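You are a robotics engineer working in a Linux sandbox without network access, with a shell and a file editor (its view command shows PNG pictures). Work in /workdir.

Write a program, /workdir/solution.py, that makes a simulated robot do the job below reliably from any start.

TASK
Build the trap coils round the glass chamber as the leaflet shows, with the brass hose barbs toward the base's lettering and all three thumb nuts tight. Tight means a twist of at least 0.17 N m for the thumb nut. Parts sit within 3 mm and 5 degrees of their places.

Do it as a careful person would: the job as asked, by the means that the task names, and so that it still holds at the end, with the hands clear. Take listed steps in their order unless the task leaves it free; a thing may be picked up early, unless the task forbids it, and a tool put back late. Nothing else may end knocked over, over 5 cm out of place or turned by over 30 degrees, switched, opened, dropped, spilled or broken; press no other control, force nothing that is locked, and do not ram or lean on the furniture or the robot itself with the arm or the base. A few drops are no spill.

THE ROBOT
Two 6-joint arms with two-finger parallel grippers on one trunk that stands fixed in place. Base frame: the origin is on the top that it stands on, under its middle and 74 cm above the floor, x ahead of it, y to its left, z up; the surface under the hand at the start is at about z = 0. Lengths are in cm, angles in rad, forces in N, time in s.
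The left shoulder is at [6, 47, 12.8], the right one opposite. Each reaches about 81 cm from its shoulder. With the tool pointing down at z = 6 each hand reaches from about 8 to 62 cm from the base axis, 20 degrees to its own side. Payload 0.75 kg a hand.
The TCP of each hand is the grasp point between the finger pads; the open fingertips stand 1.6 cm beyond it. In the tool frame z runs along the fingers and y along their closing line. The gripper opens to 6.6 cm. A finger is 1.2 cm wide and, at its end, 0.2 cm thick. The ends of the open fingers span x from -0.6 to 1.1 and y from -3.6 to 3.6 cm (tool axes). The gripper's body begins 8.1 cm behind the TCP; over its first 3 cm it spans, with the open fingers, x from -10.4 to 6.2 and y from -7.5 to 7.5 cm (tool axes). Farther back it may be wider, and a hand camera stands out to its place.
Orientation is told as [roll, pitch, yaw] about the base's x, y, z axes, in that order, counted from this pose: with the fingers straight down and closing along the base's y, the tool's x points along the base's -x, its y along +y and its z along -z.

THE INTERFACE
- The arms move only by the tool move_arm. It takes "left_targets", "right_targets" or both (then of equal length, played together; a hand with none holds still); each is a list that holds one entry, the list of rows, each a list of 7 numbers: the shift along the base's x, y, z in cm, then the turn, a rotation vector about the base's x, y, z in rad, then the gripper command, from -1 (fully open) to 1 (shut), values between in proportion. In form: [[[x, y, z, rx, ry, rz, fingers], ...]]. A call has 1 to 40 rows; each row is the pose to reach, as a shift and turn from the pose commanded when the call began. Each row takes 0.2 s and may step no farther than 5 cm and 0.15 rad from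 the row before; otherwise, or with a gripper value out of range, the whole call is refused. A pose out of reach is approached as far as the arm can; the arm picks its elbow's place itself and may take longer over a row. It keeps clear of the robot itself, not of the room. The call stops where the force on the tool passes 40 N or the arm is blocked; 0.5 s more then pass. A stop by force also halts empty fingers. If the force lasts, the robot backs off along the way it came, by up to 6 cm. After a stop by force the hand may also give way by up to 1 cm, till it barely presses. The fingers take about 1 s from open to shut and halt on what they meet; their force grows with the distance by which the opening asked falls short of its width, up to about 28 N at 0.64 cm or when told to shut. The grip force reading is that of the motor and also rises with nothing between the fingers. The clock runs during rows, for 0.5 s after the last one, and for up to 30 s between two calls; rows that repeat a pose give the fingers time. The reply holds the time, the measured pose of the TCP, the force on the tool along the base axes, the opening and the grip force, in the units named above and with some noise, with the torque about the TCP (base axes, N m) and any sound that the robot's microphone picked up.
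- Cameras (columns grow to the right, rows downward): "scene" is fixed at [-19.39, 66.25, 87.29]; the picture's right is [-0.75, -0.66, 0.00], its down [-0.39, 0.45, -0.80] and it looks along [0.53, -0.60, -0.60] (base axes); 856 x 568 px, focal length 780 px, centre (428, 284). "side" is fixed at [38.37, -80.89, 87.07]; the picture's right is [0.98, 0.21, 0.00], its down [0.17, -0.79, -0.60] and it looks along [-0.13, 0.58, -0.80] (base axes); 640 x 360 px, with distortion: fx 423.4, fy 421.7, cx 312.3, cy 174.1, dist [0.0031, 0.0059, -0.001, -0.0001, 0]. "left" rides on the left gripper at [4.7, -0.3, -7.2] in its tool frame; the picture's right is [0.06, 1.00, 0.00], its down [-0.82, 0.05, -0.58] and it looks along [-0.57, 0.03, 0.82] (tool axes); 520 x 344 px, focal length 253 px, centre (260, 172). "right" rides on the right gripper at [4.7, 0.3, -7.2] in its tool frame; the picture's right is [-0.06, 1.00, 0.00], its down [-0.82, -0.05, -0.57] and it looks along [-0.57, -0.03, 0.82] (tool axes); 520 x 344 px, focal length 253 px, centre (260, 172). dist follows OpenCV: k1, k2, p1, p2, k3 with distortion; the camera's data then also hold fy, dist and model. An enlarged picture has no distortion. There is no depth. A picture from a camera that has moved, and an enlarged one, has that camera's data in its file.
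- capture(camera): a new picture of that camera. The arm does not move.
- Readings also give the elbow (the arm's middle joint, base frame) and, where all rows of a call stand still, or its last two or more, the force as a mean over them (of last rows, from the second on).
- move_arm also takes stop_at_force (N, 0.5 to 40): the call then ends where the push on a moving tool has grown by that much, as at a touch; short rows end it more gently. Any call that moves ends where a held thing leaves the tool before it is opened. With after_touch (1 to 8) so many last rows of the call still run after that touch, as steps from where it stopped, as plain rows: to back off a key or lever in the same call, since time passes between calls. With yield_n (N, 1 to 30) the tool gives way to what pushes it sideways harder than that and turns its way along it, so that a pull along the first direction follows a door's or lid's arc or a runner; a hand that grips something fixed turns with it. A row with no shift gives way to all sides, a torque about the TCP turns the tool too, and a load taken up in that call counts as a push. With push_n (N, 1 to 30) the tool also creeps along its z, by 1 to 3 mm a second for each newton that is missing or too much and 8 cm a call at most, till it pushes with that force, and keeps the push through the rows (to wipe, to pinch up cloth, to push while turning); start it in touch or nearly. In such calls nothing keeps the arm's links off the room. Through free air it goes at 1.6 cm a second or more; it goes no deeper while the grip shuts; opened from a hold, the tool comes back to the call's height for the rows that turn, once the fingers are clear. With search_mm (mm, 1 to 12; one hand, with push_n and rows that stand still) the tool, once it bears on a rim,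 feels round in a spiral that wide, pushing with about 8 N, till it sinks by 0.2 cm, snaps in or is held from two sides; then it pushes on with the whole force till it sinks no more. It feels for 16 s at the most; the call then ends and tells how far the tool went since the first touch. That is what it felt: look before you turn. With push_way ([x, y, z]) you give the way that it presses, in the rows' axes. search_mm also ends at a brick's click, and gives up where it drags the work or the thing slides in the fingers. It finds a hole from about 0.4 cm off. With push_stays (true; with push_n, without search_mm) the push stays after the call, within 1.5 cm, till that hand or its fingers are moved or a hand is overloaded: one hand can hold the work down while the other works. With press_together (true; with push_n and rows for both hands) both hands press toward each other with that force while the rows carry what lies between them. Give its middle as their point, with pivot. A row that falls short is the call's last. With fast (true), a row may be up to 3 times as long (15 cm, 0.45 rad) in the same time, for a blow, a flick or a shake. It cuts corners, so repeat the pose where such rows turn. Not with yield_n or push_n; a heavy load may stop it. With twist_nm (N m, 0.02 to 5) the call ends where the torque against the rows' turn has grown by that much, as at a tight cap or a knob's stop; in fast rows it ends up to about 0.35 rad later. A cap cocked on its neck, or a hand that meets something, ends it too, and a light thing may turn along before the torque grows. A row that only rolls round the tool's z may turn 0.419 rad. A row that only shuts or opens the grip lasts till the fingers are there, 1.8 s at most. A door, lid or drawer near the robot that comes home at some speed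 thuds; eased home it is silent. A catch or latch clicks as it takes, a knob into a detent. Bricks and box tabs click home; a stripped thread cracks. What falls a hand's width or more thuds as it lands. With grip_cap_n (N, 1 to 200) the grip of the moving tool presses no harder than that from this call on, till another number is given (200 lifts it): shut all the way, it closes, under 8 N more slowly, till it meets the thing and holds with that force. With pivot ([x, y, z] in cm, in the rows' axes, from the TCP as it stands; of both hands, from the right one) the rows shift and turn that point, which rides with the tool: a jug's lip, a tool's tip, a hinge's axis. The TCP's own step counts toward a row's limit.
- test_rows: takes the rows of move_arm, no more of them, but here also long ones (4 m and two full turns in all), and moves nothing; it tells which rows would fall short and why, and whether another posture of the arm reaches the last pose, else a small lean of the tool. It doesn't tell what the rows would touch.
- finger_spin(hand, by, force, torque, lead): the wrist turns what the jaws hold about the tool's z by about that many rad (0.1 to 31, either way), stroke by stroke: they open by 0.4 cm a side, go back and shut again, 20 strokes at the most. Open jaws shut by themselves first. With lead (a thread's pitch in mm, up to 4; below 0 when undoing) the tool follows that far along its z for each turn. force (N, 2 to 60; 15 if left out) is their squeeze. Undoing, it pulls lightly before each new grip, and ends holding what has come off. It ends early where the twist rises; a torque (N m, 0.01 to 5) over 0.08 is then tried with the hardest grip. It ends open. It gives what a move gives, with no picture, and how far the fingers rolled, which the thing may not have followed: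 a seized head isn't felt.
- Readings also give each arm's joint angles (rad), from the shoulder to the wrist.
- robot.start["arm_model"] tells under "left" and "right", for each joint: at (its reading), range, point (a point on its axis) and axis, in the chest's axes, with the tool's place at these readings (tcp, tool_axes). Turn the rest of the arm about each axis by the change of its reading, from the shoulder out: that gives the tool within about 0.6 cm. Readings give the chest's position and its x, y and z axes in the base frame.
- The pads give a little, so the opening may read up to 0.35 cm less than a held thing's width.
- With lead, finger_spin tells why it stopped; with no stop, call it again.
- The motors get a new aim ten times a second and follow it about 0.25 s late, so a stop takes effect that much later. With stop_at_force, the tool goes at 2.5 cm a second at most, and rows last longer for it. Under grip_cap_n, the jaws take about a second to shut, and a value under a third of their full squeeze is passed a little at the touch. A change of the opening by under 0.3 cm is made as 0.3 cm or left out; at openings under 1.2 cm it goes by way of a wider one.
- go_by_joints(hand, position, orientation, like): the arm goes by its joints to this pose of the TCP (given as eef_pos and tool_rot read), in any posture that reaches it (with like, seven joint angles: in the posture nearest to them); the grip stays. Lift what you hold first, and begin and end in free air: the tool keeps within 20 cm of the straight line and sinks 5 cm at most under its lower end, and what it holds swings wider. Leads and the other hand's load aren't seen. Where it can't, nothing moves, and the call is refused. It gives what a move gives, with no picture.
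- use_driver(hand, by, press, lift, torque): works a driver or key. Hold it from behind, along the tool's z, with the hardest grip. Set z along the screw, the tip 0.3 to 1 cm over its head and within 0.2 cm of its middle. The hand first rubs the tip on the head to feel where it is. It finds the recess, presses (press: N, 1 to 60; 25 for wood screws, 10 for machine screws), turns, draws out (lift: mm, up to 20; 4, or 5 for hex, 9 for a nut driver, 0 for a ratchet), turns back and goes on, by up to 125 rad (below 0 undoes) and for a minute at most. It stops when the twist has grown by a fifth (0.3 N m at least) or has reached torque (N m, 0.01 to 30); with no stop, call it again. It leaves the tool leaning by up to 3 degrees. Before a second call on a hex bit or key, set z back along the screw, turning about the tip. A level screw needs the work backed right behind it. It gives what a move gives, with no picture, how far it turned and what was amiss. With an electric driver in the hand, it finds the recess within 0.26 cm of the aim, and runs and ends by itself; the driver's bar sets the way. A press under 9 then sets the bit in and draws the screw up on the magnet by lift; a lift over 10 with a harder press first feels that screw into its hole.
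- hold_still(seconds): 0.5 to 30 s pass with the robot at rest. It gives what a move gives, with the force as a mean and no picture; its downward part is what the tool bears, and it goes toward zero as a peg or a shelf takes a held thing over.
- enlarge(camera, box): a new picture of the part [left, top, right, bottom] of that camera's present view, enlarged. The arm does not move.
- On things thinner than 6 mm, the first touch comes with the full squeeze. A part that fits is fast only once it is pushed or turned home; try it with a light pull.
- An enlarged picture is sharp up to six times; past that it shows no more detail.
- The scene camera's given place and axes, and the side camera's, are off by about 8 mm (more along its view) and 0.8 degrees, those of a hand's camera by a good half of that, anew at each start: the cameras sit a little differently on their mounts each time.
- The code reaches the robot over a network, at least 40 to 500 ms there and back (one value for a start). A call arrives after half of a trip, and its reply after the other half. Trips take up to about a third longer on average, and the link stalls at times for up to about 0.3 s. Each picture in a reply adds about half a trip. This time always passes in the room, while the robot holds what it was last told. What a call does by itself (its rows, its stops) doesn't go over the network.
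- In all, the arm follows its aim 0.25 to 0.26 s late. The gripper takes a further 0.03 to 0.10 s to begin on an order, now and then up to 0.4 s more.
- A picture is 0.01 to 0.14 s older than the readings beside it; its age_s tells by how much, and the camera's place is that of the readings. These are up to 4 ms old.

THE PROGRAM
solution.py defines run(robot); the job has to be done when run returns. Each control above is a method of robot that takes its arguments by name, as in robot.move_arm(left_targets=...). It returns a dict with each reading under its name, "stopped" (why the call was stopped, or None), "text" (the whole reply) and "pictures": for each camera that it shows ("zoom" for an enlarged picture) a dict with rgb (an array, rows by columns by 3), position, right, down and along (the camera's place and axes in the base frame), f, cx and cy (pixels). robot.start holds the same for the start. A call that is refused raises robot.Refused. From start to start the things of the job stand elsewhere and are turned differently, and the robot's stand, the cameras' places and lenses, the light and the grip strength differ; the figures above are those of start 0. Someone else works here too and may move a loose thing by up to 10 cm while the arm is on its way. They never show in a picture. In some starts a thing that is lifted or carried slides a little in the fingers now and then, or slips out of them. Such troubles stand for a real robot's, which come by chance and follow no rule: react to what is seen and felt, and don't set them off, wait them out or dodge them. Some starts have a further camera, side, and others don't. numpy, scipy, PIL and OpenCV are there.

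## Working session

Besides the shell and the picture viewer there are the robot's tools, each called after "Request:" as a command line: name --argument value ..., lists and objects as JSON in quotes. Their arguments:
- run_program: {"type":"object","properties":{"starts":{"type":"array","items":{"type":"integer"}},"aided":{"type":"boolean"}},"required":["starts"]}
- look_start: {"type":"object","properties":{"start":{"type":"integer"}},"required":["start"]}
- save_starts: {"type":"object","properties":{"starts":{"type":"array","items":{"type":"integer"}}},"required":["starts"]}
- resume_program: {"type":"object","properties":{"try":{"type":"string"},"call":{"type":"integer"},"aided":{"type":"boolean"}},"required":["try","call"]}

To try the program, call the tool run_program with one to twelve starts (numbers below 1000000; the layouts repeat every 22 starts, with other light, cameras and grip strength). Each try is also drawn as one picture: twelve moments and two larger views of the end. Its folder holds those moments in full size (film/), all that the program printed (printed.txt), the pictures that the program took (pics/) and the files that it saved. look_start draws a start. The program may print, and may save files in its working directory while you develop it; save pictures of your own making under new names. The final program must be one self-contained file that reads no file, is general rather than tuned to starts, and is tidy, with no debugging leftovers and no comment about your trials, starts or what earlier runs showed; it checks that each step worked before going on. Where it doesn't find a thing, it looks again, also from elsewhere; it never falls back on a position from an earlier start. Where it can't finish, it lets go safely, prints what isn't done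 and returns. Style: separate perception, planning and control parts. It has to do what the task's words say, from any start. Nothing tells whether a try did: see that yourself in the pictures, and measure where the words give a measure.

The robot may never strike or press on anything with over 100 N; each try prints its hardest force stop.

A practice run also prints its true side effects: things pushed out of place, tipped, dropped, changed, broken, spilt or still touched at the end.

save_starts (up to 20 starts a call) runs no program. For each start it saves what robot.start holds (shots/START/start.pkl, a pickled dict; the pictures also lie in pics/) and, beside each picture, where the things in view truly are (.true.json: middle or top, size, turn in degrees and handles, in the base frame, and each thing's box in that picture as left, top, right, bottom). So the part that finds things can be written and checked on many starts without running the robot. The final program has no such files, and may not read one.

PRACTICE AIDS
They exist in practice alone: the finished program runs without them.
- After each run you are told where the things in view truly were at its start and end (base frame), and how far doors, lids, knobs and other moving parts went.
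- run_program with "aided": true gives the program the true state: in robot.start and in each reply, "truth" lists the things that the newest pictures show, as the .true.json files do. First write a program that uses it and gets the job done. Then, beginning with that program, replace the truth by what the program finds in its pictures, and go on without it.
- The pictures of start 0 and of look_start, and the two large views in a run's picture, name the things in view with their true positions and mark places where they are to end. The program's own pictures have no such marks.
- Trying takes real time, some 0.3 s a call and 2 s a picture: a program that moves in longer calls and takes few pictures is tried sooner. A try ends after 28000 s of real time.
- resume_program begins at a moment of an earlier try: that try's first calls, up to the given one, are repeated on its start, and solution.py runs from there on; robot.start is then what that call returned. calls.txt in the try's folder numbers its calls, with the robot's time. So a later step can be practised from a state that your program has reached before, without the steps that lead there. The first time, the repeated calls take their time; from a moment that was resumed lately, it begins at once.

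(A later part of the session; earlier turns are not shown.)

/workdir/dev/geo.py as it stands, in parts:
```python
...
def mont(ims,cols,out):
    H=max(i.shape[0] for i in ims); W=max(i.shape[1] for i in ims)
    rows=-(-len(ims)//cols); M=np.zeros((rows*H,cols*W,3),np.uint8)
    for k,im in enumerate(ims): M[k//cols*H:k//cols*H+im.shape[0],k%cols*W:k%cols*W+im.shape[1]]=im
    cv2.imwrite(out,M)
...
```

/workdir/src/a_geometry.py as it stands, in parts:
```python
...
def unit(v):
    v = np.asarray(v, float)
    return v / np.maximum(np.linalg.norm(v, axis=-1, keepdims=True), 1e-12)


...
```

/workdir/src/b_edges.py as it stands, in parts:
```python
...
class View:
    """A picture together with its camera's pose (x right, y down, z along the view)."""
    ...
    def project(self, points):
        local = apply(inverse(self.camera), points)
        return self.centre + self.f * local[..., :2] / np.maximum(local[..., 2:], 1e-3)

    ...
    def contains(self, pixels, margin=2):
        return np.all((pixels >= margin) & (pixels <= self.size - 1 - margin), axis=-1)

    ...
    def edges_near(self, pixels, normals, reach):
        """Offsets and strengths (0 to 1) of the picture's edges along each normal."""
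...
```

```bash
cd /workdir; cat src/c_calib.py src/e_hand.py; cat solution.py; cat dev/lib.py dev/geo.py; cat /tmp/t4.py
```

```text
class Calibration:
    """The errors of an arm's joint readings and of its camera's mount, from sights of the base."""

    PRIOR = np.r_[[0.4 * DEG] * 3, [2.5 * DEG] * 3, [0.45 * DEG] * 3, [0.45] * 3, 2.0, 2.0, 0.1]

    def __init__(self, arm, start):
        self.arm = arm
        self.given_mount = inverse(arm.read_pose(start)) @ View(start["pictures"][arm.side]).camera
        self.values = np.zeros(15)                   # joint offsets, mount, the base's x, y and yaw
        self.prior = self.PRIOR.copy()
        self.covariance = np.diag(self.prior ** 2)
        self.base_guess, self.sights = np.eye(4), []

    @property
    def offsets(self):
        return self.values[:6]

    @property
    def mount(self):
        return nudged(self.given_mount, self.values[6:12])

    @property
    def base(self):
        return self.base_guess @ upright(self.values[12], self.values[13], 0, self.values[14])

    def expect_base(self, T, sure):
        self.base_guess = T
        self.prior[12:] = (0.1, 0.1, 0.003) if sure else self.PRIOR[12:]
        self.covariance = np.diag(self.prior ** 2)

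    def read_joints(self, picture):
        return self.arm.joints(View.camera_of(picture) @ inverse(self.given_mount), strict=False)

    def camera(self, read):
        return self.arm.tool(read + self.offsets) @ self.mount

    def base_in_camera(self, read):
        return inverse(self.camera(read)) @ self.base

    def slopes(self, read):
        """How the base, as the camera sees it, moves with each of the values."""
        kept, seen, columns = self.values, self.base_in_camera(read), []
        for step in np.eye(15) * 1e-5:
            self.values = kept + step
            columns.append(difference(seen, self.base_in_camera(read)) / 1e-5)
        self.values = kept
        return np.array(columns).T

    def doubt(self, read):
        """Covariance of the base's pose, as the camera should see it."""
        slopes = self.slopes(read)
        return slopes @ self.covariance @ slopes.T + spread(0.15 * DEG, 0.06)

    def add(self, read, seen, covariance):
        self.sights.append((read, seen, np.linalg.inv(covariance + spread(0.05 * DEG, 0.02))))
        for _ in range(3):
            information = np.diag(self.prior ** -2.0)
            pull = -information @ self.values
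            for read, seen, stiffness in self.sights:
                slopes, gap = self.slopes(read), difference(self.base_in_camera(read), seen)
                weighted = stiffness / (1 + gap @ stiffness @ gap / 30) @ slopes
                information = information + slopes.T @ weighted
                pull = pull + weighted.T @ gap
            self.covariance = np.linalg.inv(information)
            self.values = self.values + self.covariance @ pull


# ======================================================================================
# CONTROL
# ======================================================================================
class Stopped(Exception):
    """A move ended early, on a force or a blocked arm."""


class Hand:
    """Moves one arm in true (calibrated) coordinates and works its gripper and its camera."""

    FRICTION = np.array([4.0, 11.0, 10.0, 4.5, 4.5, 4.0]) * 1e-3     # how far each joint trails its aim
    FULL_OPENING = 6.6

    def __init__(self, robot, side):
        self.robot, self.side = robot, side
        self.arm = Arm(robot.start, side)
        self.calibration = Calibration(self.arm, robot.start)
        self.take(robot.start)
        self.aim = self.read.copy()                  # the joints as last commanded
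        self.bias = np.zeros(6)                      # aim less reading, when friction bears nothing
        self.fingers = -1.0

    # ---- readings
    def take(self, reply):
        self.reply = reply
        self.read = self.arm.joints(self.arm.read_pose(reply), strict=False)
        self.width = float(reply[self.side + "_gripper_width"])

    @property
    def q(self):
        return self.read + self.calibration.offsets

    @property
    def tool(self):
        return self.arm.tool(self.q)

    def view(self, picture):
        self.read = self.calibration.read_joints(picture)
        return View(picture, self.calibration.camera(self.read))

    def look(self):
        return self.view(self.robot.capture(camera=self.side)["pictures"][self.side])

    def look_closer(self, whole, points, most=5.0):
        """An enlarged view that just holds these points."""
        box = framing(whole, points, most)
        return self.view(self.robot.enlarge(camera=self.side, box=box)["pictures"]["zoom"])

    # ---- moves
    def play(self, aims, **options):
        """Sends joint aims as rows, in as many calls as that takes."""
        for first in range(0, len(aims), 40):
            origin, rows = self.arm.tool(self.aim), []
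            for aim in aims[first:first + 40]:
                T = self.arm.tool(aim)
                row = np.r_[T[:3, 3] - origin[:3, 3], log_rot(T[:3, :3] @ origin[:3, :3].T), self.fingers]
                rows.append([float(v) for v in row])
            self.take(self.robot.move_arm(**{self.side + "_targets": [rows]}, **options))
            if self.reply["stopped"]:
                self.aim, self.bias = self.read + self.bias, self.bias
                raise Stopped(self.reply["stopped"])
            self.aim = np.array(aim)

    def follow(self, path, speed=14.0, lead=True):
        """Runs along joint waypoints (true angles), easing in and out; speed is in cm/s."""
        path = np.array([self.q] + list(path))
        tools = [self.arm.tool(q) for q in path]
        steps = [difference(a, b) for a, b in zip(tools, tools[1:])]
        cost = np.cumsum([0] + [max(np.linalg.norm(s[3:]) / (0.2 * speed), np.linalg.norm(s[:3]) / 0.12, 1e-6)
                                for s in steps])
        ramp = [0.12, 0.3, 0.6] if cost[-1] > 2.1 else [0.3] if cost[-1] > 0.7 else []
        middle = max(int(np.ceil(cost[-1] - 2 * sum(ramp))), 1)
        marks = np.cumsum(ramp + [1.0] * middle + ramp[::-1])
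        marks *= cost[-1] / marks[-1]
        qs = np.array([np.interp(marks, cost, column) for column in path.T]).T
        moves = np.diff(np.vstack([self.q, qs]), axis=0)
        ways, way = [], np.zeros(6)
        for move in moves:
            way = np.clip(way + move / 0.002, -1, 1)
            ways.append(way)
        aims = qs - self.calibration.offsets + self.bias + lead * np.array(ways) * self.FRICTION
        rest = qs[-1] - self.calibration.offsets + self.bias
        self.play(list(aims) + [aims[-1], rest])

    def settle(self, T, focus=None, tolerance=(0.5 * DEG, 0.5 * DEG, 0.05, 0.15), tries=12):
        """Works the joints against their friction till the tool is at T.

        focus is the point that matters, in the tool's frame; the tolerances are for tilt, for yaw
        and for that point's error sideways and in height. Returns whether they were met.
        """
        focus = np.zeros(3) if focus is None else focus
        tilt, yaw, aside, height = tolerance
        scales = np.array([tilt, tilt, yaw, aside, aside, height])
        for attempt in range(tries + 1):
            now = self.tool
            error = np.r_[log_rot(T[:3, :3] @ now[:3, :3].T), apply(T, focus) - apply(now, focus)] / scales
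            if max(np.hypot(*error[:2]), abs(error[2]), np.hypot(*error[3:5]), abs(error[5])) < 1:
                return True
            if attempt == tries:
                return False
            slopes = self.arm.slopes(self.q)
            slopes[3:] += np.cross(slopes[:3].T, now[:3, :3] @ focus).T
            step = fewest_joints(slopes / scales[:, None], error)
            if np.abs(step).max() > 0.05:
                step = self.arm.joints(T, strict=False) - self.q
            way, goal = np.sign(step), self.read + step
            push = goal + self.bias + way * self.FRICTION
            self.play([push, push, goal + self.bias])
            self.bias = self.bias + np.abs(way) * np.clip(0.45 * (goal - self.read), -0.01, 0.01)
            TRACE.append((step, self.read - (goal - step), self.bias.copy()))


def fewest_joints(slopes, error):
    """A joint step that removes the error, moving as few joints as it can: each adds scatter."""
    best, lowest = None, np.inf
    scatter = np.sum((slopes * 0.0012) ** 2, axis=0) + 0.03
    for chosen in itertools.product((False, True), repeat=6):
        chosen = np.array(chosen)
        if chosen.any():
            step = np.zeros(6)
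            step[chosen] = np.linalg.lstsq(slopes[:, chosen], error, rcond=1e-3)[0]
            cost = np.sum((slopes @ step - error) ** 2) + 0.4 * scatter[chosen].sum()
            if cost < lowest:
                best, lowest = step, cost
    return best


def framing(view, points, most):
    """A box of the view's own proportions round these points, enlarged by most at the most."""
    pixels = np.clip(view.project(points) + 0.5, 0, view.size)
    low, high = pixels.min(axis=0), pixels.max(axis=0)
    half = view.size / 2 * np.clip(np.max((high - low) / view.size), 1 / most, 1)
    middle = np.clip((low + high) / 2, half, view.size - half)
    return [float(v) for v in np.r_[middle - half, middle + half]]


TRACE = []
exec(open('/workdir/dev/lib.py').read())
def tp(p,yaw,pitch=0,roll=0): return pose(rot_z(yaw)@rot_y(pitch)@rot_x(roll)@DOWNWARD,p)
def run(robot):
    out=open('out.txt','w'); P=lambda *a:print(*a,file=out,flush=True)
    h=Hand(robot,'right'); cal=h.calibration; cal.expect_base(upright(35,-18),False); B=base_shape()
    def go(T):
        q=h.arm.joints(T); assert q is not None,T
        h.follow([h.q+(q-h.q)*s for s in np.linspace(0,1,12)[1:]])
    def aim_at(X,yaw,pitch,dist,roll=0,off=(-.36,0,.93)):
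        T=tp((0,0,0),yaw,pitch,roll); return shifted(T,np.array(X)-apply(T,cal.mount[:3,3]+unit(off)*dist))
    for yaw,pitch,dist,roll in ((0,0,33,0),(0.7,0,27,0),(1.5,-.2,30,0),(2.4,.1,27,0),(1.5,.25,26,0),(.3,0.1,26,.25),(-.7,0,27,0),(-1.5,0,28,0),(-.4,-.3,28,0),(0,.2,24,0)):
        go(aim_at((35,-18,3),yaw,pitch,dist,roll))
        w=h.look(); z=h.look_closer(w,apply(cal.base,np.vstack([B.points]))); D=cal.doubt(h.read); sd=np.sqrt(np.diag(D))
        reach=min(4.5,3*sd[3:].max()+.2)
        c=slide_shape(B,w,cal.base,reach)
        f=max([fit_shape(B,[w,z],T,D*4,min(1,reach),mean=cal.base) for _,T in c],key=lambda f:f.support)
        d=difference(cal.base,f.T)
        cal.add(h.read,inverse(z.camera)@f.T,f.covariance*4)
        P(round(f.support,2),int(f.count),'pred err',d[:3]/DEG,d[3:],'sd',sd[3:],'off',cal.offsets/DEG,cal.values[9:12],cal.base[:2,3],round(time.process_time(),1))
    rng=np.random.default_rng(0)
    for i in range(8):
        T=tp((35+rng.normal()*3,-18+rng.normal()*3,16+rng.normal()),rng.uniform(-1,2))
        go(T); e0=(h.tool[:3,3]-T[:3,3])*10; TRACE.clear()
        ok=h.settle(T); P('settle',e0,ok,len(TRACE),(h.tool[:3,3]-T[:3,3])*10,h.bias*1e3)
        if i in(0,5):
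            for s,m,b in TRACE:P('    ',s*1e3,m*1e3)
    log=[]
    for name,X,hgt,rad in (('plate',(16.7,-11.2),1,7),('coil',(38.4,-2.9),1.8,7),('spacer',(49.6,-16.7),3.6,1.3),('nut',(36.6,-38.2),1.3,1.8),('glass',(30.7,-27),7,1.8)):
        for yaw,pitch,dist in ((0,0,20),(.8,-.3,19),(1.6,-.1,19),(-.6,-.2,19),(.6,.2,20),(.5,-.55,16),(.5,0,13)):
            if name=='nut':dist-=3
            if name=='glass' : dist+=4
            if name=='spacer': dist+=4
            T=aim_at((*X,hgt/2),yaw,pitch,dist,off=(-.4,0,.92))
            if h.arm.joints(T) is None or (name in('glass','spacer') and T[2,3]<14.5) or (name=='coil' and T[2,3]<9): continue
            up=shifted(T,(0,0,max(0,15-T[2,3])))
            if h.arm.joints(up) is None: continue
            go(up); go(T)
            w=h.look(); pts=[(X[0]+a*rad,X[1]+b*rad,c) for a,b in((1,0),(0,1),(-1,0),(0,-1),(.7,.7),(-.7,.7),(.7,-.7),(-.7,-.7)) for c in(0,hgt)]
            z=h.look_closer(w,np.array(pts),6); log.append((name,dict(rgb=z.rgb,f=z.f,cx=z.centre[0]+.5,cy=z.centre[1]+.5),z.camera))
            go(up)
    go(tp((25,-30,16),0)); go(tp((26,-38,8),0,0))
    for g in (-1,-.5,0,.5,1):
        h.fingers=g; h.play([h.aim]*6); w=h.look(); log.append(('finger',dict(rgb=w.rgb,f=w.f,cx=w.centre[0]+.5,cy=w.centre[1]+.5,width=h.width),cal.mount))
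    pickle.dump(log,open('log.pkl','wb'))
import glob, pickle, sys, time
for _f in sorted(glob.glob('/workdir/src/[a-z]_*.py')+glob.glob('/workdir/src/[a-z][0-9]_*.py'),key=lambda f:(f.split('/')[-1][0],f.split('/')[-1][1].replace('_','0'))):
    exec(compile(open(_f).read(),_f,'exec'))
np.set_printoptions(precision=2,suppress=True,linewidth=170)
exec(open('/workdir/dev/lib.py').read())
def draw(view,items,blockers=(),scale=1,col=(255,0,255)):
    im=cv2.resize(view.rgb,None,fx=scale,fy=scale,interpolation=cv2.INTER_CUBIC)
    for shape,T in items:
        o=Outline(shape,T,view,blockers)
        for p in o.pixels:
            q=(p+.5)*scale-.5
            cv2.circle(im,(int(round(q[0]*16)),int(round(q[1]*16))),14,col,-1,cv2.LINE_AA,4)
    return im[...,::-1].copy()
def mont(ims,cols,out):
    H=max(i.shape[0] for i in ims); W=max(i.shape[1] for i in ims)
    rows=-(-len(ims)//cols); M=np.zeros((rows*H,cols*W,3),np.uint8)
    for k,im in enumerate(ims): M[k//cols*H:k//cols*H+im.shape[0],k%cols*W:k%cols*W+im.shape[1]]=im
    cv2.imwrite(out,M)
def bundle(make,par,free,obs,iters=6,reach=4,priors=None,width=1.2):
    """obs: list of [views, T, blockers]; refines the free parameters and all poses"""
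    for it in range(iters):
        sh=make(par); shp=[make({**par,k:par[k]+1e-3}) for k in free]
        n=len(free); S=np.eye(n)*1e-1; b=np.zeros(n); keep=[]; tot=[]
        for ob in obs:
            views,T,bl=ob; A=np.eye(6)*1e-2;B=np.zeros((6,n));C=np.zeros((n,n));ra=np.zeros(6);rc=np.zeros(n)
            for v in views:
                o=Outline(sh,T,v,bl)
                if not len(o.points): continue
                o.search(reach); mv,J=o.linearise(T); g,w=o.match(mv,width if it>1 else width*2)
                eye=apply(inverse(T),v.camera[:3,3])
                G=np.stack([np.sum((s.edges(eye)[0][o.index]-o.points)/1e-3*J[:,3:],1) for s in shp],1)
                A+=(J*w[:,None]).T@J;B+=(J*w[:,None]).T@G;C+=(G*w[:,None]).T@G;ra+=J.T@(w*g);rc+=G.T@(w*g); tot.append(np.sqrt((w*g*g).sum()/max(w.sum(),1e-9)))
            Ai=np.linalg.inv(A); S+=C-B.T@Ai@B; b+=rc-B.T@Ai@ra; keep.append((Ai,B,ra))
        d=np.linalg.solve(S,b)
        for k,x in zip(free,d): par[k]+=x
        for ob,(Ai,B,ra) in zip(obs,keep): ob[1]=nudged(ob[1],Ai@(ra-B@d))
    sd=np.sqrt(np.diag(np.linalg.inv(S)))*.5
    print('rms',np.mean(tot).round(3),' '.join(f'{k}={par[k]:.3f}({s:.3f})' for k,s in zip(free,sd)))
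    return par
exec(open('/workdir/dev/geo.py').read())
L=pickle.load(open('runs/008_start0/log.pkl','rb'))
def ring(p):
    s=Shape();h=p['h']
    s.circle(0,0,h,p['ro'],60); s.circle(0,0,h,p['ri'],40); s.circle(0,0,0,p['rob'],60,.6); s.circle(0,0,0,p['rib'],40,.6)
    s.tube(0,0,0,h,p['ri']+.02,p['ro'])
    for k in range(3):
        x,y,_=heading(k*2*np.pi/3)*p['R']
        s.circle(x,y,h,p['re'],16,span=(k*2.094-2.4,k*2.094+2.4)); s.circle(x,y,0,p['reb'],12,.6,span=(k*2.094-2.4,k*2.094+2.4)); s.circle(x,y,h-.1,p['rh'],10); s.tube(x,y,0,h-.1,p['rh'],p['re'])
        s.barrel((x,y,0),(x,y,h),p['re'],4)
        s.box((p['ro']-.1,-.4,0),(p['R']-.5,.4,h),k*2*np.pi/3)
    return s
def spacer(p):
    s=Shape();h=p['h']; s.circle(0,0,h,p['rt'],24); s.circle(0,0,0,p['r'],24); s.circle(0,0,h-.08,p['ri'],16); s.barrel((0,0,0),(0,0,h),p['r'],16); s.tube(0,0,0,h-.08,p['ri'],p['r']); return s
def nut(p):
    s=Shape();h=p['h']; s.circle(0,0,h,p['rt'],44); s.circle(0,0,p['z'],p['r'],44); s.circle(0,0,h-.03,p['ri'],16); s.barrel((0,0,p['z']),(0,0,h),p['r'],6); s.tube(0,0,p['z'],h-.03,p['ri'],p['r']);s.circle(0,0,0,p['rc'],16,.5); return s
def glass(p):
    s=Shape();h=p['h']; s.circle(0,0,h,p['rt'],20); s.circle(0,0,p['hs'],p['r'],20); s.barrel((0,0,p['hf']),(0,0,p['hs']),p['r'],20); s.circle(0,0,p['hf'],p['rf'],24);s.circle(0,0,0,p['rfb'],24); s.barrel((0,0,0),(0,0,p['hf']),p['rf'],6)
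    s.tube(0,0,0,p['hf'],0,p['rf']); s.tube(0,0,p['hf'],p['hs'],0,p['r']); return s
jobs=[('plate',ring,dict(h=1,ro=4.0,ri=2.1,rob=4.0,rib=2.1,R=5.2,re=.85,reb=.85,rh=.34),(16.7,-11.2),[150+90,150-90]),
('coil',ring,dict(h=1.8,ro=4.1,ri=2.2,rob=4.1,rib=2.2,R=5.2,re=.85,reb=.85,rh=.34),(38.4,-2.9),[172+90,172-90]),
('spacer',spacer,dict(h=3.6,rt=.7,r=.7,ri=.34),(49.6,-16.7),[0]),
('nut',nut,dict(h=1.3,rt=1.2,r=1.22,z=.4,ri=.3,rc=.6),(36.6,-38.2),[0]),
('glass',glass,dict(h=7,rt=.75,r=1.0,hs=6.7,hf=1.2,rf=1.25,rfb=1.25),(30.7,-27),[0])]
ims=[]
for name,mk,par,X,yaws in jobs:
    obs=[]
    for n,pic,cam in L:
        if n!=name: continue
        v=View(pic,cam); fs=[]
        for yaw in yaws:
            for _,T in slide_shape(mk(par),v,upright(*X,0,yaw*DEG),1.4,keep=2):
                fs.append(fit_shape(mk(par),[v],T,spread([.003,.003,.05],[.5,.5,.05]),.4,mean=upright(*X,0,yaw*DEG)))
        f=max(fs,key=lambda f:f.support); print(name,round(f.support,2),f.T[:3,3],round(yaw_of(f.T)/DEG,1)); obs.append([[v],f.T,()])
    fixed={'plate':['R'],'coil':['R'],'spacer':['h'],'nut':['h'],'glass':['h']}[name]
    # common pose from all views
    T=obs[0][1]; ob=[[[o[0][0] for o in obs],T,()]]
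    if name in('plate','coil'): bundle(mk,par,[k for k in par if k not in fixed],obs,iters=8,reach=6)
    else:
        for k in par:
            pass
        import copy
        P0=dict(par)
        def res(x):
            p=dict(par,**dict(zip(free,x[:len(free)]))); sh=mk(p); r=[]
            for i,(o,(g,w)) in enumerate(zip(outs,ms)):
                Ti=upright(X0[i][0]+x[len(free)+3*i],X0[i][1]+x[len(free)+3*i+1],x[len(free)+3*i+2])
                eye=apply(inverse(Ts[i]),o.view.camera[:3,3]); px=o.view.project(apply(Ti,sh.edges(eye)[0][o.index]))
                r.append(np.sqrt(w)*(np.sum((px-o.pixels)*o.normals,1)-g)); r.append([x[len(free)+3*i+2]/.02])
            return np.concatenate(r)
        free=[k for k in par if k not in fixed]; X0=[o[1][:2,3].copy() for o in obs]; x=np.r_[[par[k] for k in free],np.zeros(3*len(obs))]
        for it in range(6):
            par.update(zip(free,x)); Ts=[upright(X0[i][0]+x[len(free)+3*i],X0[i][1]+x[len(free)+3*i+1],x[len(free)+3*i+2]) for i in range(len(obs))]
            outs=[Outline(mk(par),T,o[0][0]) for T,o in zip(Ts,obs)]; ms=[]
            for o in outs: o.search(12); ms.append(o.match(np.zeros(len(o.points)),6/(1+it*.6)))
            x=least_squares(res,x).x
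        for o,T in zip(obs,Ts): o[1]=T
        print({k:round(v,3) for k,v in par.items()},np.array([T[:3,3] for T in Ts]).ravel())
    for o in obs[:1]+obs[-2:]: ims.append(draw(o[0][0],[(mk(par),o[1])]))
mont(ims,3,'/tmp/a.png')
```

View /workdir/start0/pics/000_scene.png

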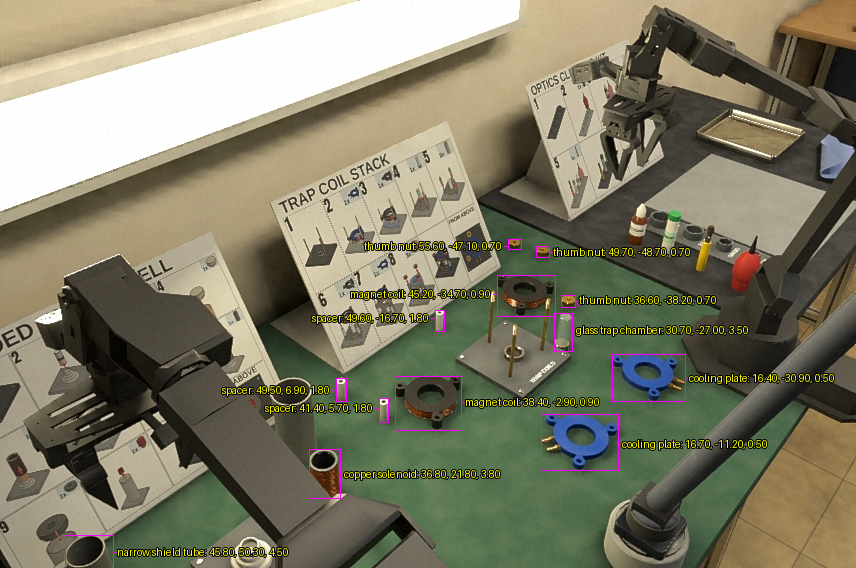

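```bash
cd /workdir; ls runs/008_start0 runs/008_start0/pics | head -40; ls shots/0 shots/0/pics; cat shots/0/pics/*scene*.true.json | head -60; cat mont.py
```

```text
runs/008_start0:
calls.txt
film
film.png
log.pkl
out.txt
pics
printed.txt
solution.py

runs/008_start0/pics:
000_left.json
000_left.png
000_right.json
000_right.png
000_scene.json
000_scene.png
000_side.json
000_side.png
002_right.json
002_right.png
003_zoom.json
003_zoom.png
006_right.json
006_right.png
007_zoom.json
007_zoom.png
009_right.json
009_right.png
010_zoom.json
010_zoom.png
013_right.json
013_right.png
014_zoom.json
014_zoom.png
016_right.json
016_right.png
017_zoom.json
017_zoom.png
020_right.json
shots/0:
pics
start.pkl

shots/0/pics:
000_left.json
000_left.png
000_left.true.json
000_right.json
000_right.png
000_right.true.json
000_scene.json
000_scene.png
000_scene.true.json
000_side.json
000_side.png
000_side.true.json
{"time_s": 0.0, "things": [{"name": "cooling plate", "centre": [16.7, -11.2, 0.5], "size": [10.7, 12.0, 1.0], "yaw": 150.0, "tilt": 0, "foot_top_z": [0.0, 1.0], "box": [541, 414, 618, 470]}, {"name": "magnet coil", "centre": [38.4, -2.9, 0.9], "size": [10.7, 10.2, 1.8], "yaw": 172.0, "tilt": 0, "foot_top_z": [0.0, 1.8], "box": [395, 376, 461, 430]}, {"name": "cooling plate", "centre": [16.4, -30.9, 0.5], "size": [10.7, 12.0, 1.0], "yaw": -80.0, "tilt": 0, "foot_top_z": [0.0, 1.0], "box": [612, 354, 685, 401]}, {"name": "magnet coil", "centre": [45.2, -34.7, 0.9], "size": [10.7, 10.2, 1.8], "yaw": -90.0, "tilt": 0, "foot_top_z": [0.0, 1.8], "box": [497, 275, 555, 316]}, {"name": "glass trap chamber", "centre": [30.7, -27.0, 3.5], "size": [2.5, 2.5, 7.0], "yaw": -97.0, "tilt": 0, "foot_top_z": [0.0, 7.0], "box": [554, 313, 572, 351]}, {"name": "spacer", "centre": [41.4, 5.7,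 1.8], "size": [1.4, 1.4, 3.6], "yaw": 166.0, "tilt": 0, "foot_top_z": [0.0, 3.6], "box": [379, 398, 388, 422]}, {"name": "spacer", "centre": [49.5, 6.9, 1.8], "size": [1.4, 1.4, 3.6], "yaw": -164.0, "tilt": 0, "foot_top_z": [0.0, 3.6], "box": [336, 378, 346, 401]}, {"name": "spacer", "centre": [49.6, -16.7, 1.8], "size": [1.4, 1.4, 3.6], "yaw": 144.0, "tilt": 0, "foot_top_z": [0.0, 3.6], "box": [435, 310, 444, 331]}, {"name": "thumb nut", "centre": [49.7, -48.7, 0.7], "size": [2.5, 2.5, 1.3], "yaw": 9.0, "tilt": 0, "foot_top_z": [0.0, 1.3], "box": [536, 246, 549, 257]}, {"name": "thumb nut", "centre": [36.6, -38.2, 0.7], "size": [2.5, 2.5, 1.3], "yaw": 102.0, "tilt": 0, "foot_top_z": [0.0, 1.3], "box": [561, 295, 575, 307]}, {"name": "thumb nut", "centre": [55.6, -47.1, 0.7], "size": [2.5, 2.5, 1.3], "yaw": 87.0, "tilt": 0, "foot_top_z": [0.0, 1.3], "box": [508, 239, 521, 249]}, {"name": "heater sleeve", "centre": [35.8, 47.8, 2.9], "size": [2.9, 2.9, 5.8], "yaw": -90.0, "tilt": 0, "foot_top_z": [0.0, 5.8]}, {"name": "narrow shield tube", "centre": [45.8, 50.3, 4.5], "size": [4.3, 4.3, 9.0], "yaw": -90.0, "tilt": 0, "foot_top_z": [0.0, 9.0], "box": [65, 535, 113, 568]}, {"name": "wide shield lid", "centre": [28.8, 57.3, 0.8], "size": [5.5, 5.5, 1.6], "yaw": -90.0, "tilt": 0, "foot_top_z": [0.0, 1.6]}, {"name": "vapour cell", "centre": [27.3, 22.8, 2.5], "size": [1.9, 1.9, 5.0], "yaw": -90.0, "tilt": 0, "foot_top_z": [0.0, 5.0]}, {"name": "copper solenoid", "centre": [36.8, 21.8, 3.8], "size": [3.8, 3.8, 7.5], "yaw": -90.0, "tilt": 0, "foot_top_z": [0.0, 7.5], "box": [309, 449, 340, 498]}]}import sys, cv2, numpy as np
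# usage: mont.py out cols scale files...
out, cols, sc = sys.argv[1], int(sys.argv[2]), float(sys.argv[3])
ims=[]
for f in sys.argv[4:]:
    im=cv2.imread(f); im=cv2.resize(im,None,fx=sc,fy=sc,interpolation=cv2.INTER_AREA if sc<1 else cv2.INTER_CUBIC)
    cv2.putText(im,f.split('/')[-1][:-4],(4,14),0,0.5,(0,0,255),1); ims.append(im)
H=max(i.shape[0] for i in ims); W=max(i.shape[1] for i in ims)
rows=-(-len(ims)//cols); M=np.zeros((rows*H,cols*W,3),np.uint8)
for k,im in enumerate(ims): M[k//cols*H:k//cols*H+im.shape[0],k%cols*W:k%cols*W+im.shape[1]]=im
cv2.imwrite(out,M)
```

```bash
cd /workdir; cat > /tmp/v.py <<'E'
exec(open('/workdir/dev/geo.py').read())
L=pickle.load(open('runs/008_start0/log.pkl','rb'))
print([n for n,_,_ in L])
idx={}
for i,(n,_,_) in enumerate(L): idx.setdefault(n,[]).append(i)
sel=[idx['plate'][0],idx['plate'][-2],idx['coil'][-1],idx['spacer'][-1],idx['nut'][-1],idx['glass'][-1],idx['finger'][0],idx['finger'][2],idx['finger'][3]]
mont([L[i][1]['rgb'][...,::-1] for i in sel],3,'/tmp/a.png')
E
python3 /tmp/v.py
```

```text
['plate', 'plate', 'plate', 'plate', 'plate', 'plate', 'plate', 'coil', 'coil', 'coil', 'coil', 'spacer', 'spacer', 'spacer', 'nut', 'nut', 'nut', 'nut', 'nut', 'nut', 'nut', 'glass', 'glass', 'glass', 'glass', 'glass', 'finger', 'finger', 'finger', 'finger', 'finger']
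```

View /tmp/a.png

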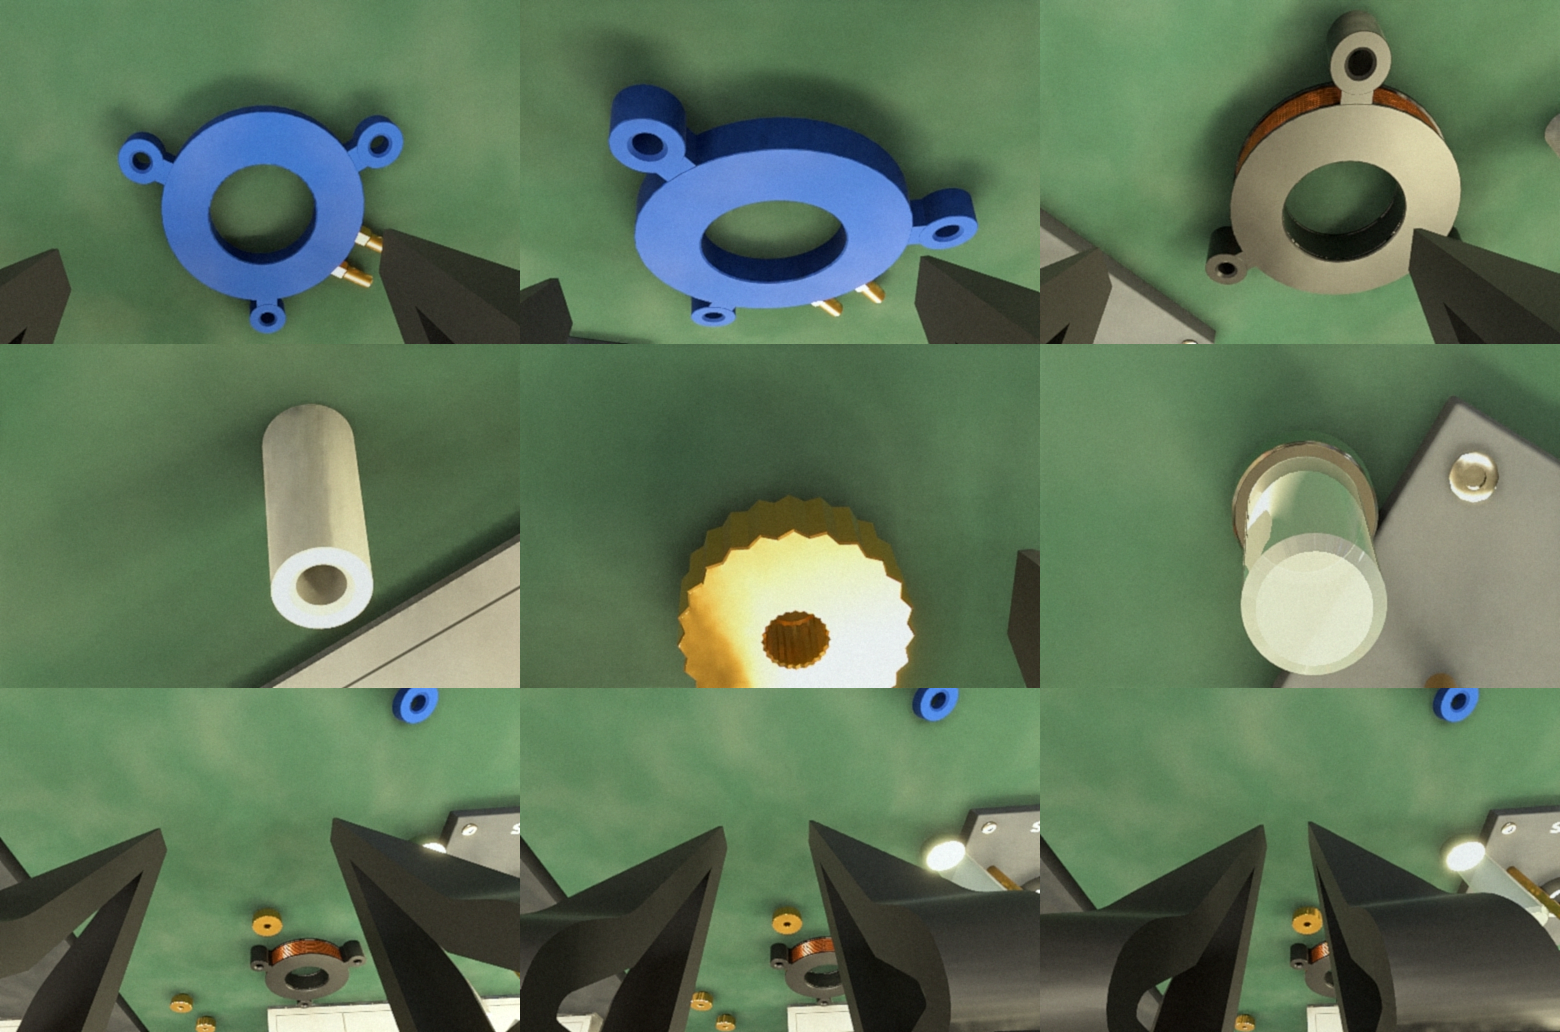

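```bash
cd /workdir; cat > /tmp/v.py <<'E'
exec(open('/workdir/dev/geo.py').read())
L=pickle.load(open('runs/008_start0/log.pkl','rb'))
F=[(View(p,c),p['width']) for n,p,c in L if n=='finger']
print([w for _,w in F], F[0][0].camera)
# triangulate by hand: silhouettes
from scipy.spatial import ConvexHull
def sil(v):
    g=v.rgb.astype(float); return ((g[...,1]-g[...,0]<12)&(g.max(2)<110))
ims=[]
for v,w in F:
    im=cv2.resize(v.rgb,None,fx=1.5,fy=1.5)[...,::-1].copy()
    for s in(1,-1):
        for secs in ([(1.6,.6,0,.25),(-4.0,2.3,0,2.6)],[(-3.6,2.2,0,2.6),(-5.0,2.9,0,4.0),(-6.2,2.9,0,4.0)]):
            pts=np.array([(a*x,s*(w/2+y),z) for z,x,y0,y1 in secs for a in(1,-1) for y in(y0,y1)])
            px=(v.project(pts)+.5)*1.5
            hull=cv2.convexHull(np.clip(px,-3000,3000).astype(np.int32)); cv2.polylines(im,[hull],True,(255,0,255),1)
    ims.append(im)
mont(ims[:4],2,'/tmp/a.png')
E
python3 /tmp/v.py
```

```text
[6.6, 4.99, 3.29, 1.71, 0.0] [[-0.06 -0.81 -0.58  5.2 ]
 [ 1.   -0.06 -0.03  0.71]
 [-0.01 -0.58  0.82 -7.1 ]
 [ 0.    0.    0.    1.  ]]
```

View /tmp/a.png

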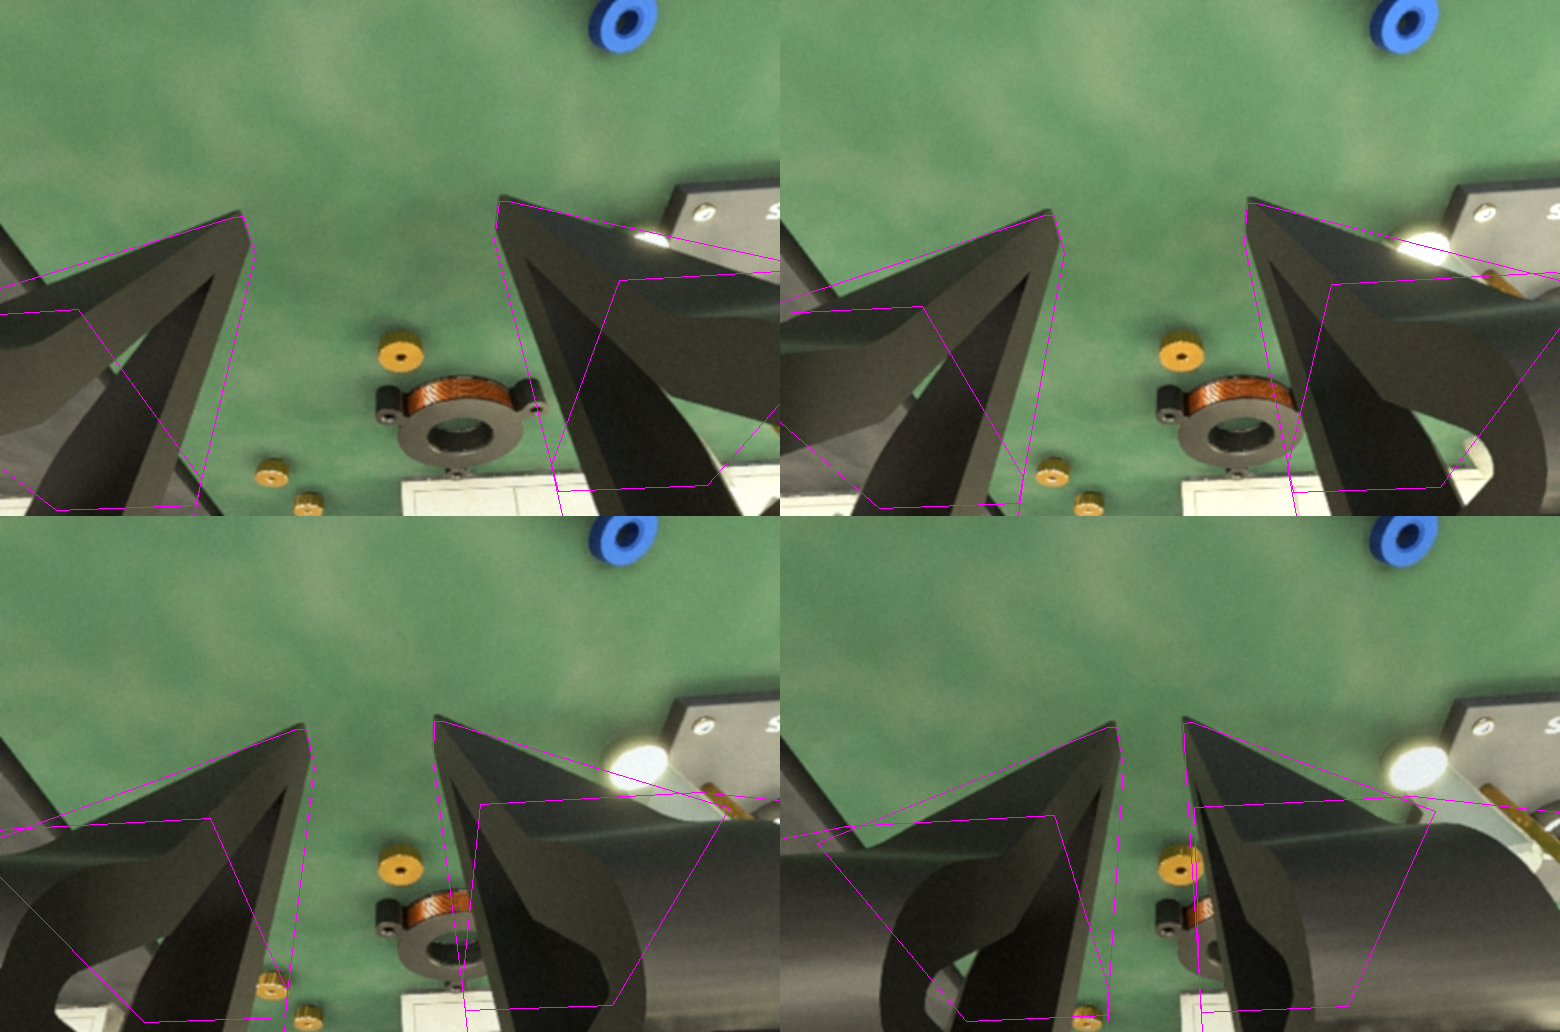

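```bash
cd /workdir; cat > /tmp/v.py <<'E'
exec(open('/workdir/dev/geo.py').read())
L=pickle.load(open('runs/008_start0/log.pkl','rb'))
F=[(View(p,c),p['width']) for n,p,c in L if n=='finger'][:4]
def lines(p,w,s):
    t0,t1,zt,a,b,c,th,y0=p
    Y=lambda y:s*(w/2+y0+y)
    return [((t1,Y(0),zt),(a,Y(0),-3)),((t0,Y(0),zt),(t1,Y(0),zt)),((t0,Y(th),zt),(b,Y(c),-3))]
p=np.array([-.63,.6,1.6,1.6,-1.6,1.9,.2,0.]); p0=p.copy()
for it in range(8):
    M=[]
    for v,w in F:
        for s in(1,-1):
            for k,(A,B) in enumerate(lines(p,w,s)):
                sh=(np.arange(20)+.5)/20*(1 if k==1 else .8)
                P=np.array(A)+sh[:,None]*(np.array(B)-A); px=v.project(P); d=unit(px[-1]-px[0]); n=np.tile([-d[1],d[0]],(20,1))
                off,st=v.edges_near(px,n,max(3,16-3*it)); j=st.argmax(1); r=np.arange(20)
                M.append((v,w,s,k,sh,px+n*off[r,j][:,None],n,st[r,j]*v.contains(px)))
    def res(p):
        R=[(p-p0)*[5,5,30,.1,.1,.1,5,5]]
        for v,w,s,k,sh,tp,n,wt in M:
            A,B=lines(p,w,s)[k]; P=np.array(A)+sh[:,None]*(np.array(B)-A); R.append(np.sum((v.project(P)-tp)*n,1)*wt)
        return np.concatenate(R)
    r=least_squares(res,p,loss='cauchy'); p=r.x; print(p,np.median(np.abs(r.fun)))
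E
python3 /tmp/v.py
```

```text
[-0.48  1.01  1.44  1.92  2.45 -0.54 -0.03 -0.04] 0.9736349944788871
[-0.72  1.    1.44  2.08  2.84  0.46 -1.34 -0.03] 0.3630881894066617
[-0.6   0.94  1.45  2.45  2.67 -0.    0.05 -0.03] 0.365978975916458
[-0.52  0.91  1.47  2.57  2.6  -0.08  0.06 -0.03] 0.27505977762257267
[-0.45  0.91  1.47  2.58  2.57 -0.05  0.01 -0.03] 0.21847827630722097
[-0.47  0.92  1.47  2.57  2.59 -0.05  0.03 -0.03] 0.16501419507948922
[-0.46  0.92  1.47  2.57  2.59 -0.06  0.03 -0.03] 0.1649676509117569
[-0.45  0.92  1.47  2.56  2.59 -0.06  0.03 -0.03] 0.17242425395260003
```

```bash
cd /workdir; sed -i 's/p=np.array(\[-.63,.6,1.6,1.6,-1.6,1.9,.2,0.\])/p=np.array([.6,-.6,1.6,-1.3,1.8,1.7,.2,0.])/' /tmp/v.py; python3 /tmp/v.py
```

```text
[ 0.79 -0.2   1.6  -0.84  1.8   1.95  0.11  0.02] 0.34432703596230096
[ 0.81 -0.19  1.57 -0.82  1.78  2.02  0.11  0.  ] 0.33504745779805845
[ 0.81 -0.19  1.58 -0.81  1.77  2.03  0.11  0.01] 0.3371828803340701
[ 0.81 -0.19  1.58 -0.81  1.77  2.03  0.1   0.01] 0.3291453763117155
[ 0.81 -0.19  1.58 -0.81  1.77  2.03  0.11  0.01] 0.3214548240119067
[ 0.82 -0.18  1.57 -0.81  1.77  2.03  0.11  0.  ] 0.2952284194611358
[ 0.82 -0.18  1.57 -0.82  1.77  2.03  0.11  0.  ] 0.2953345403467177
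[ 0.82 -0.18  1.57 -0.82  1.77  2.03  0.11  0.  ] 0.2894087001727682
```

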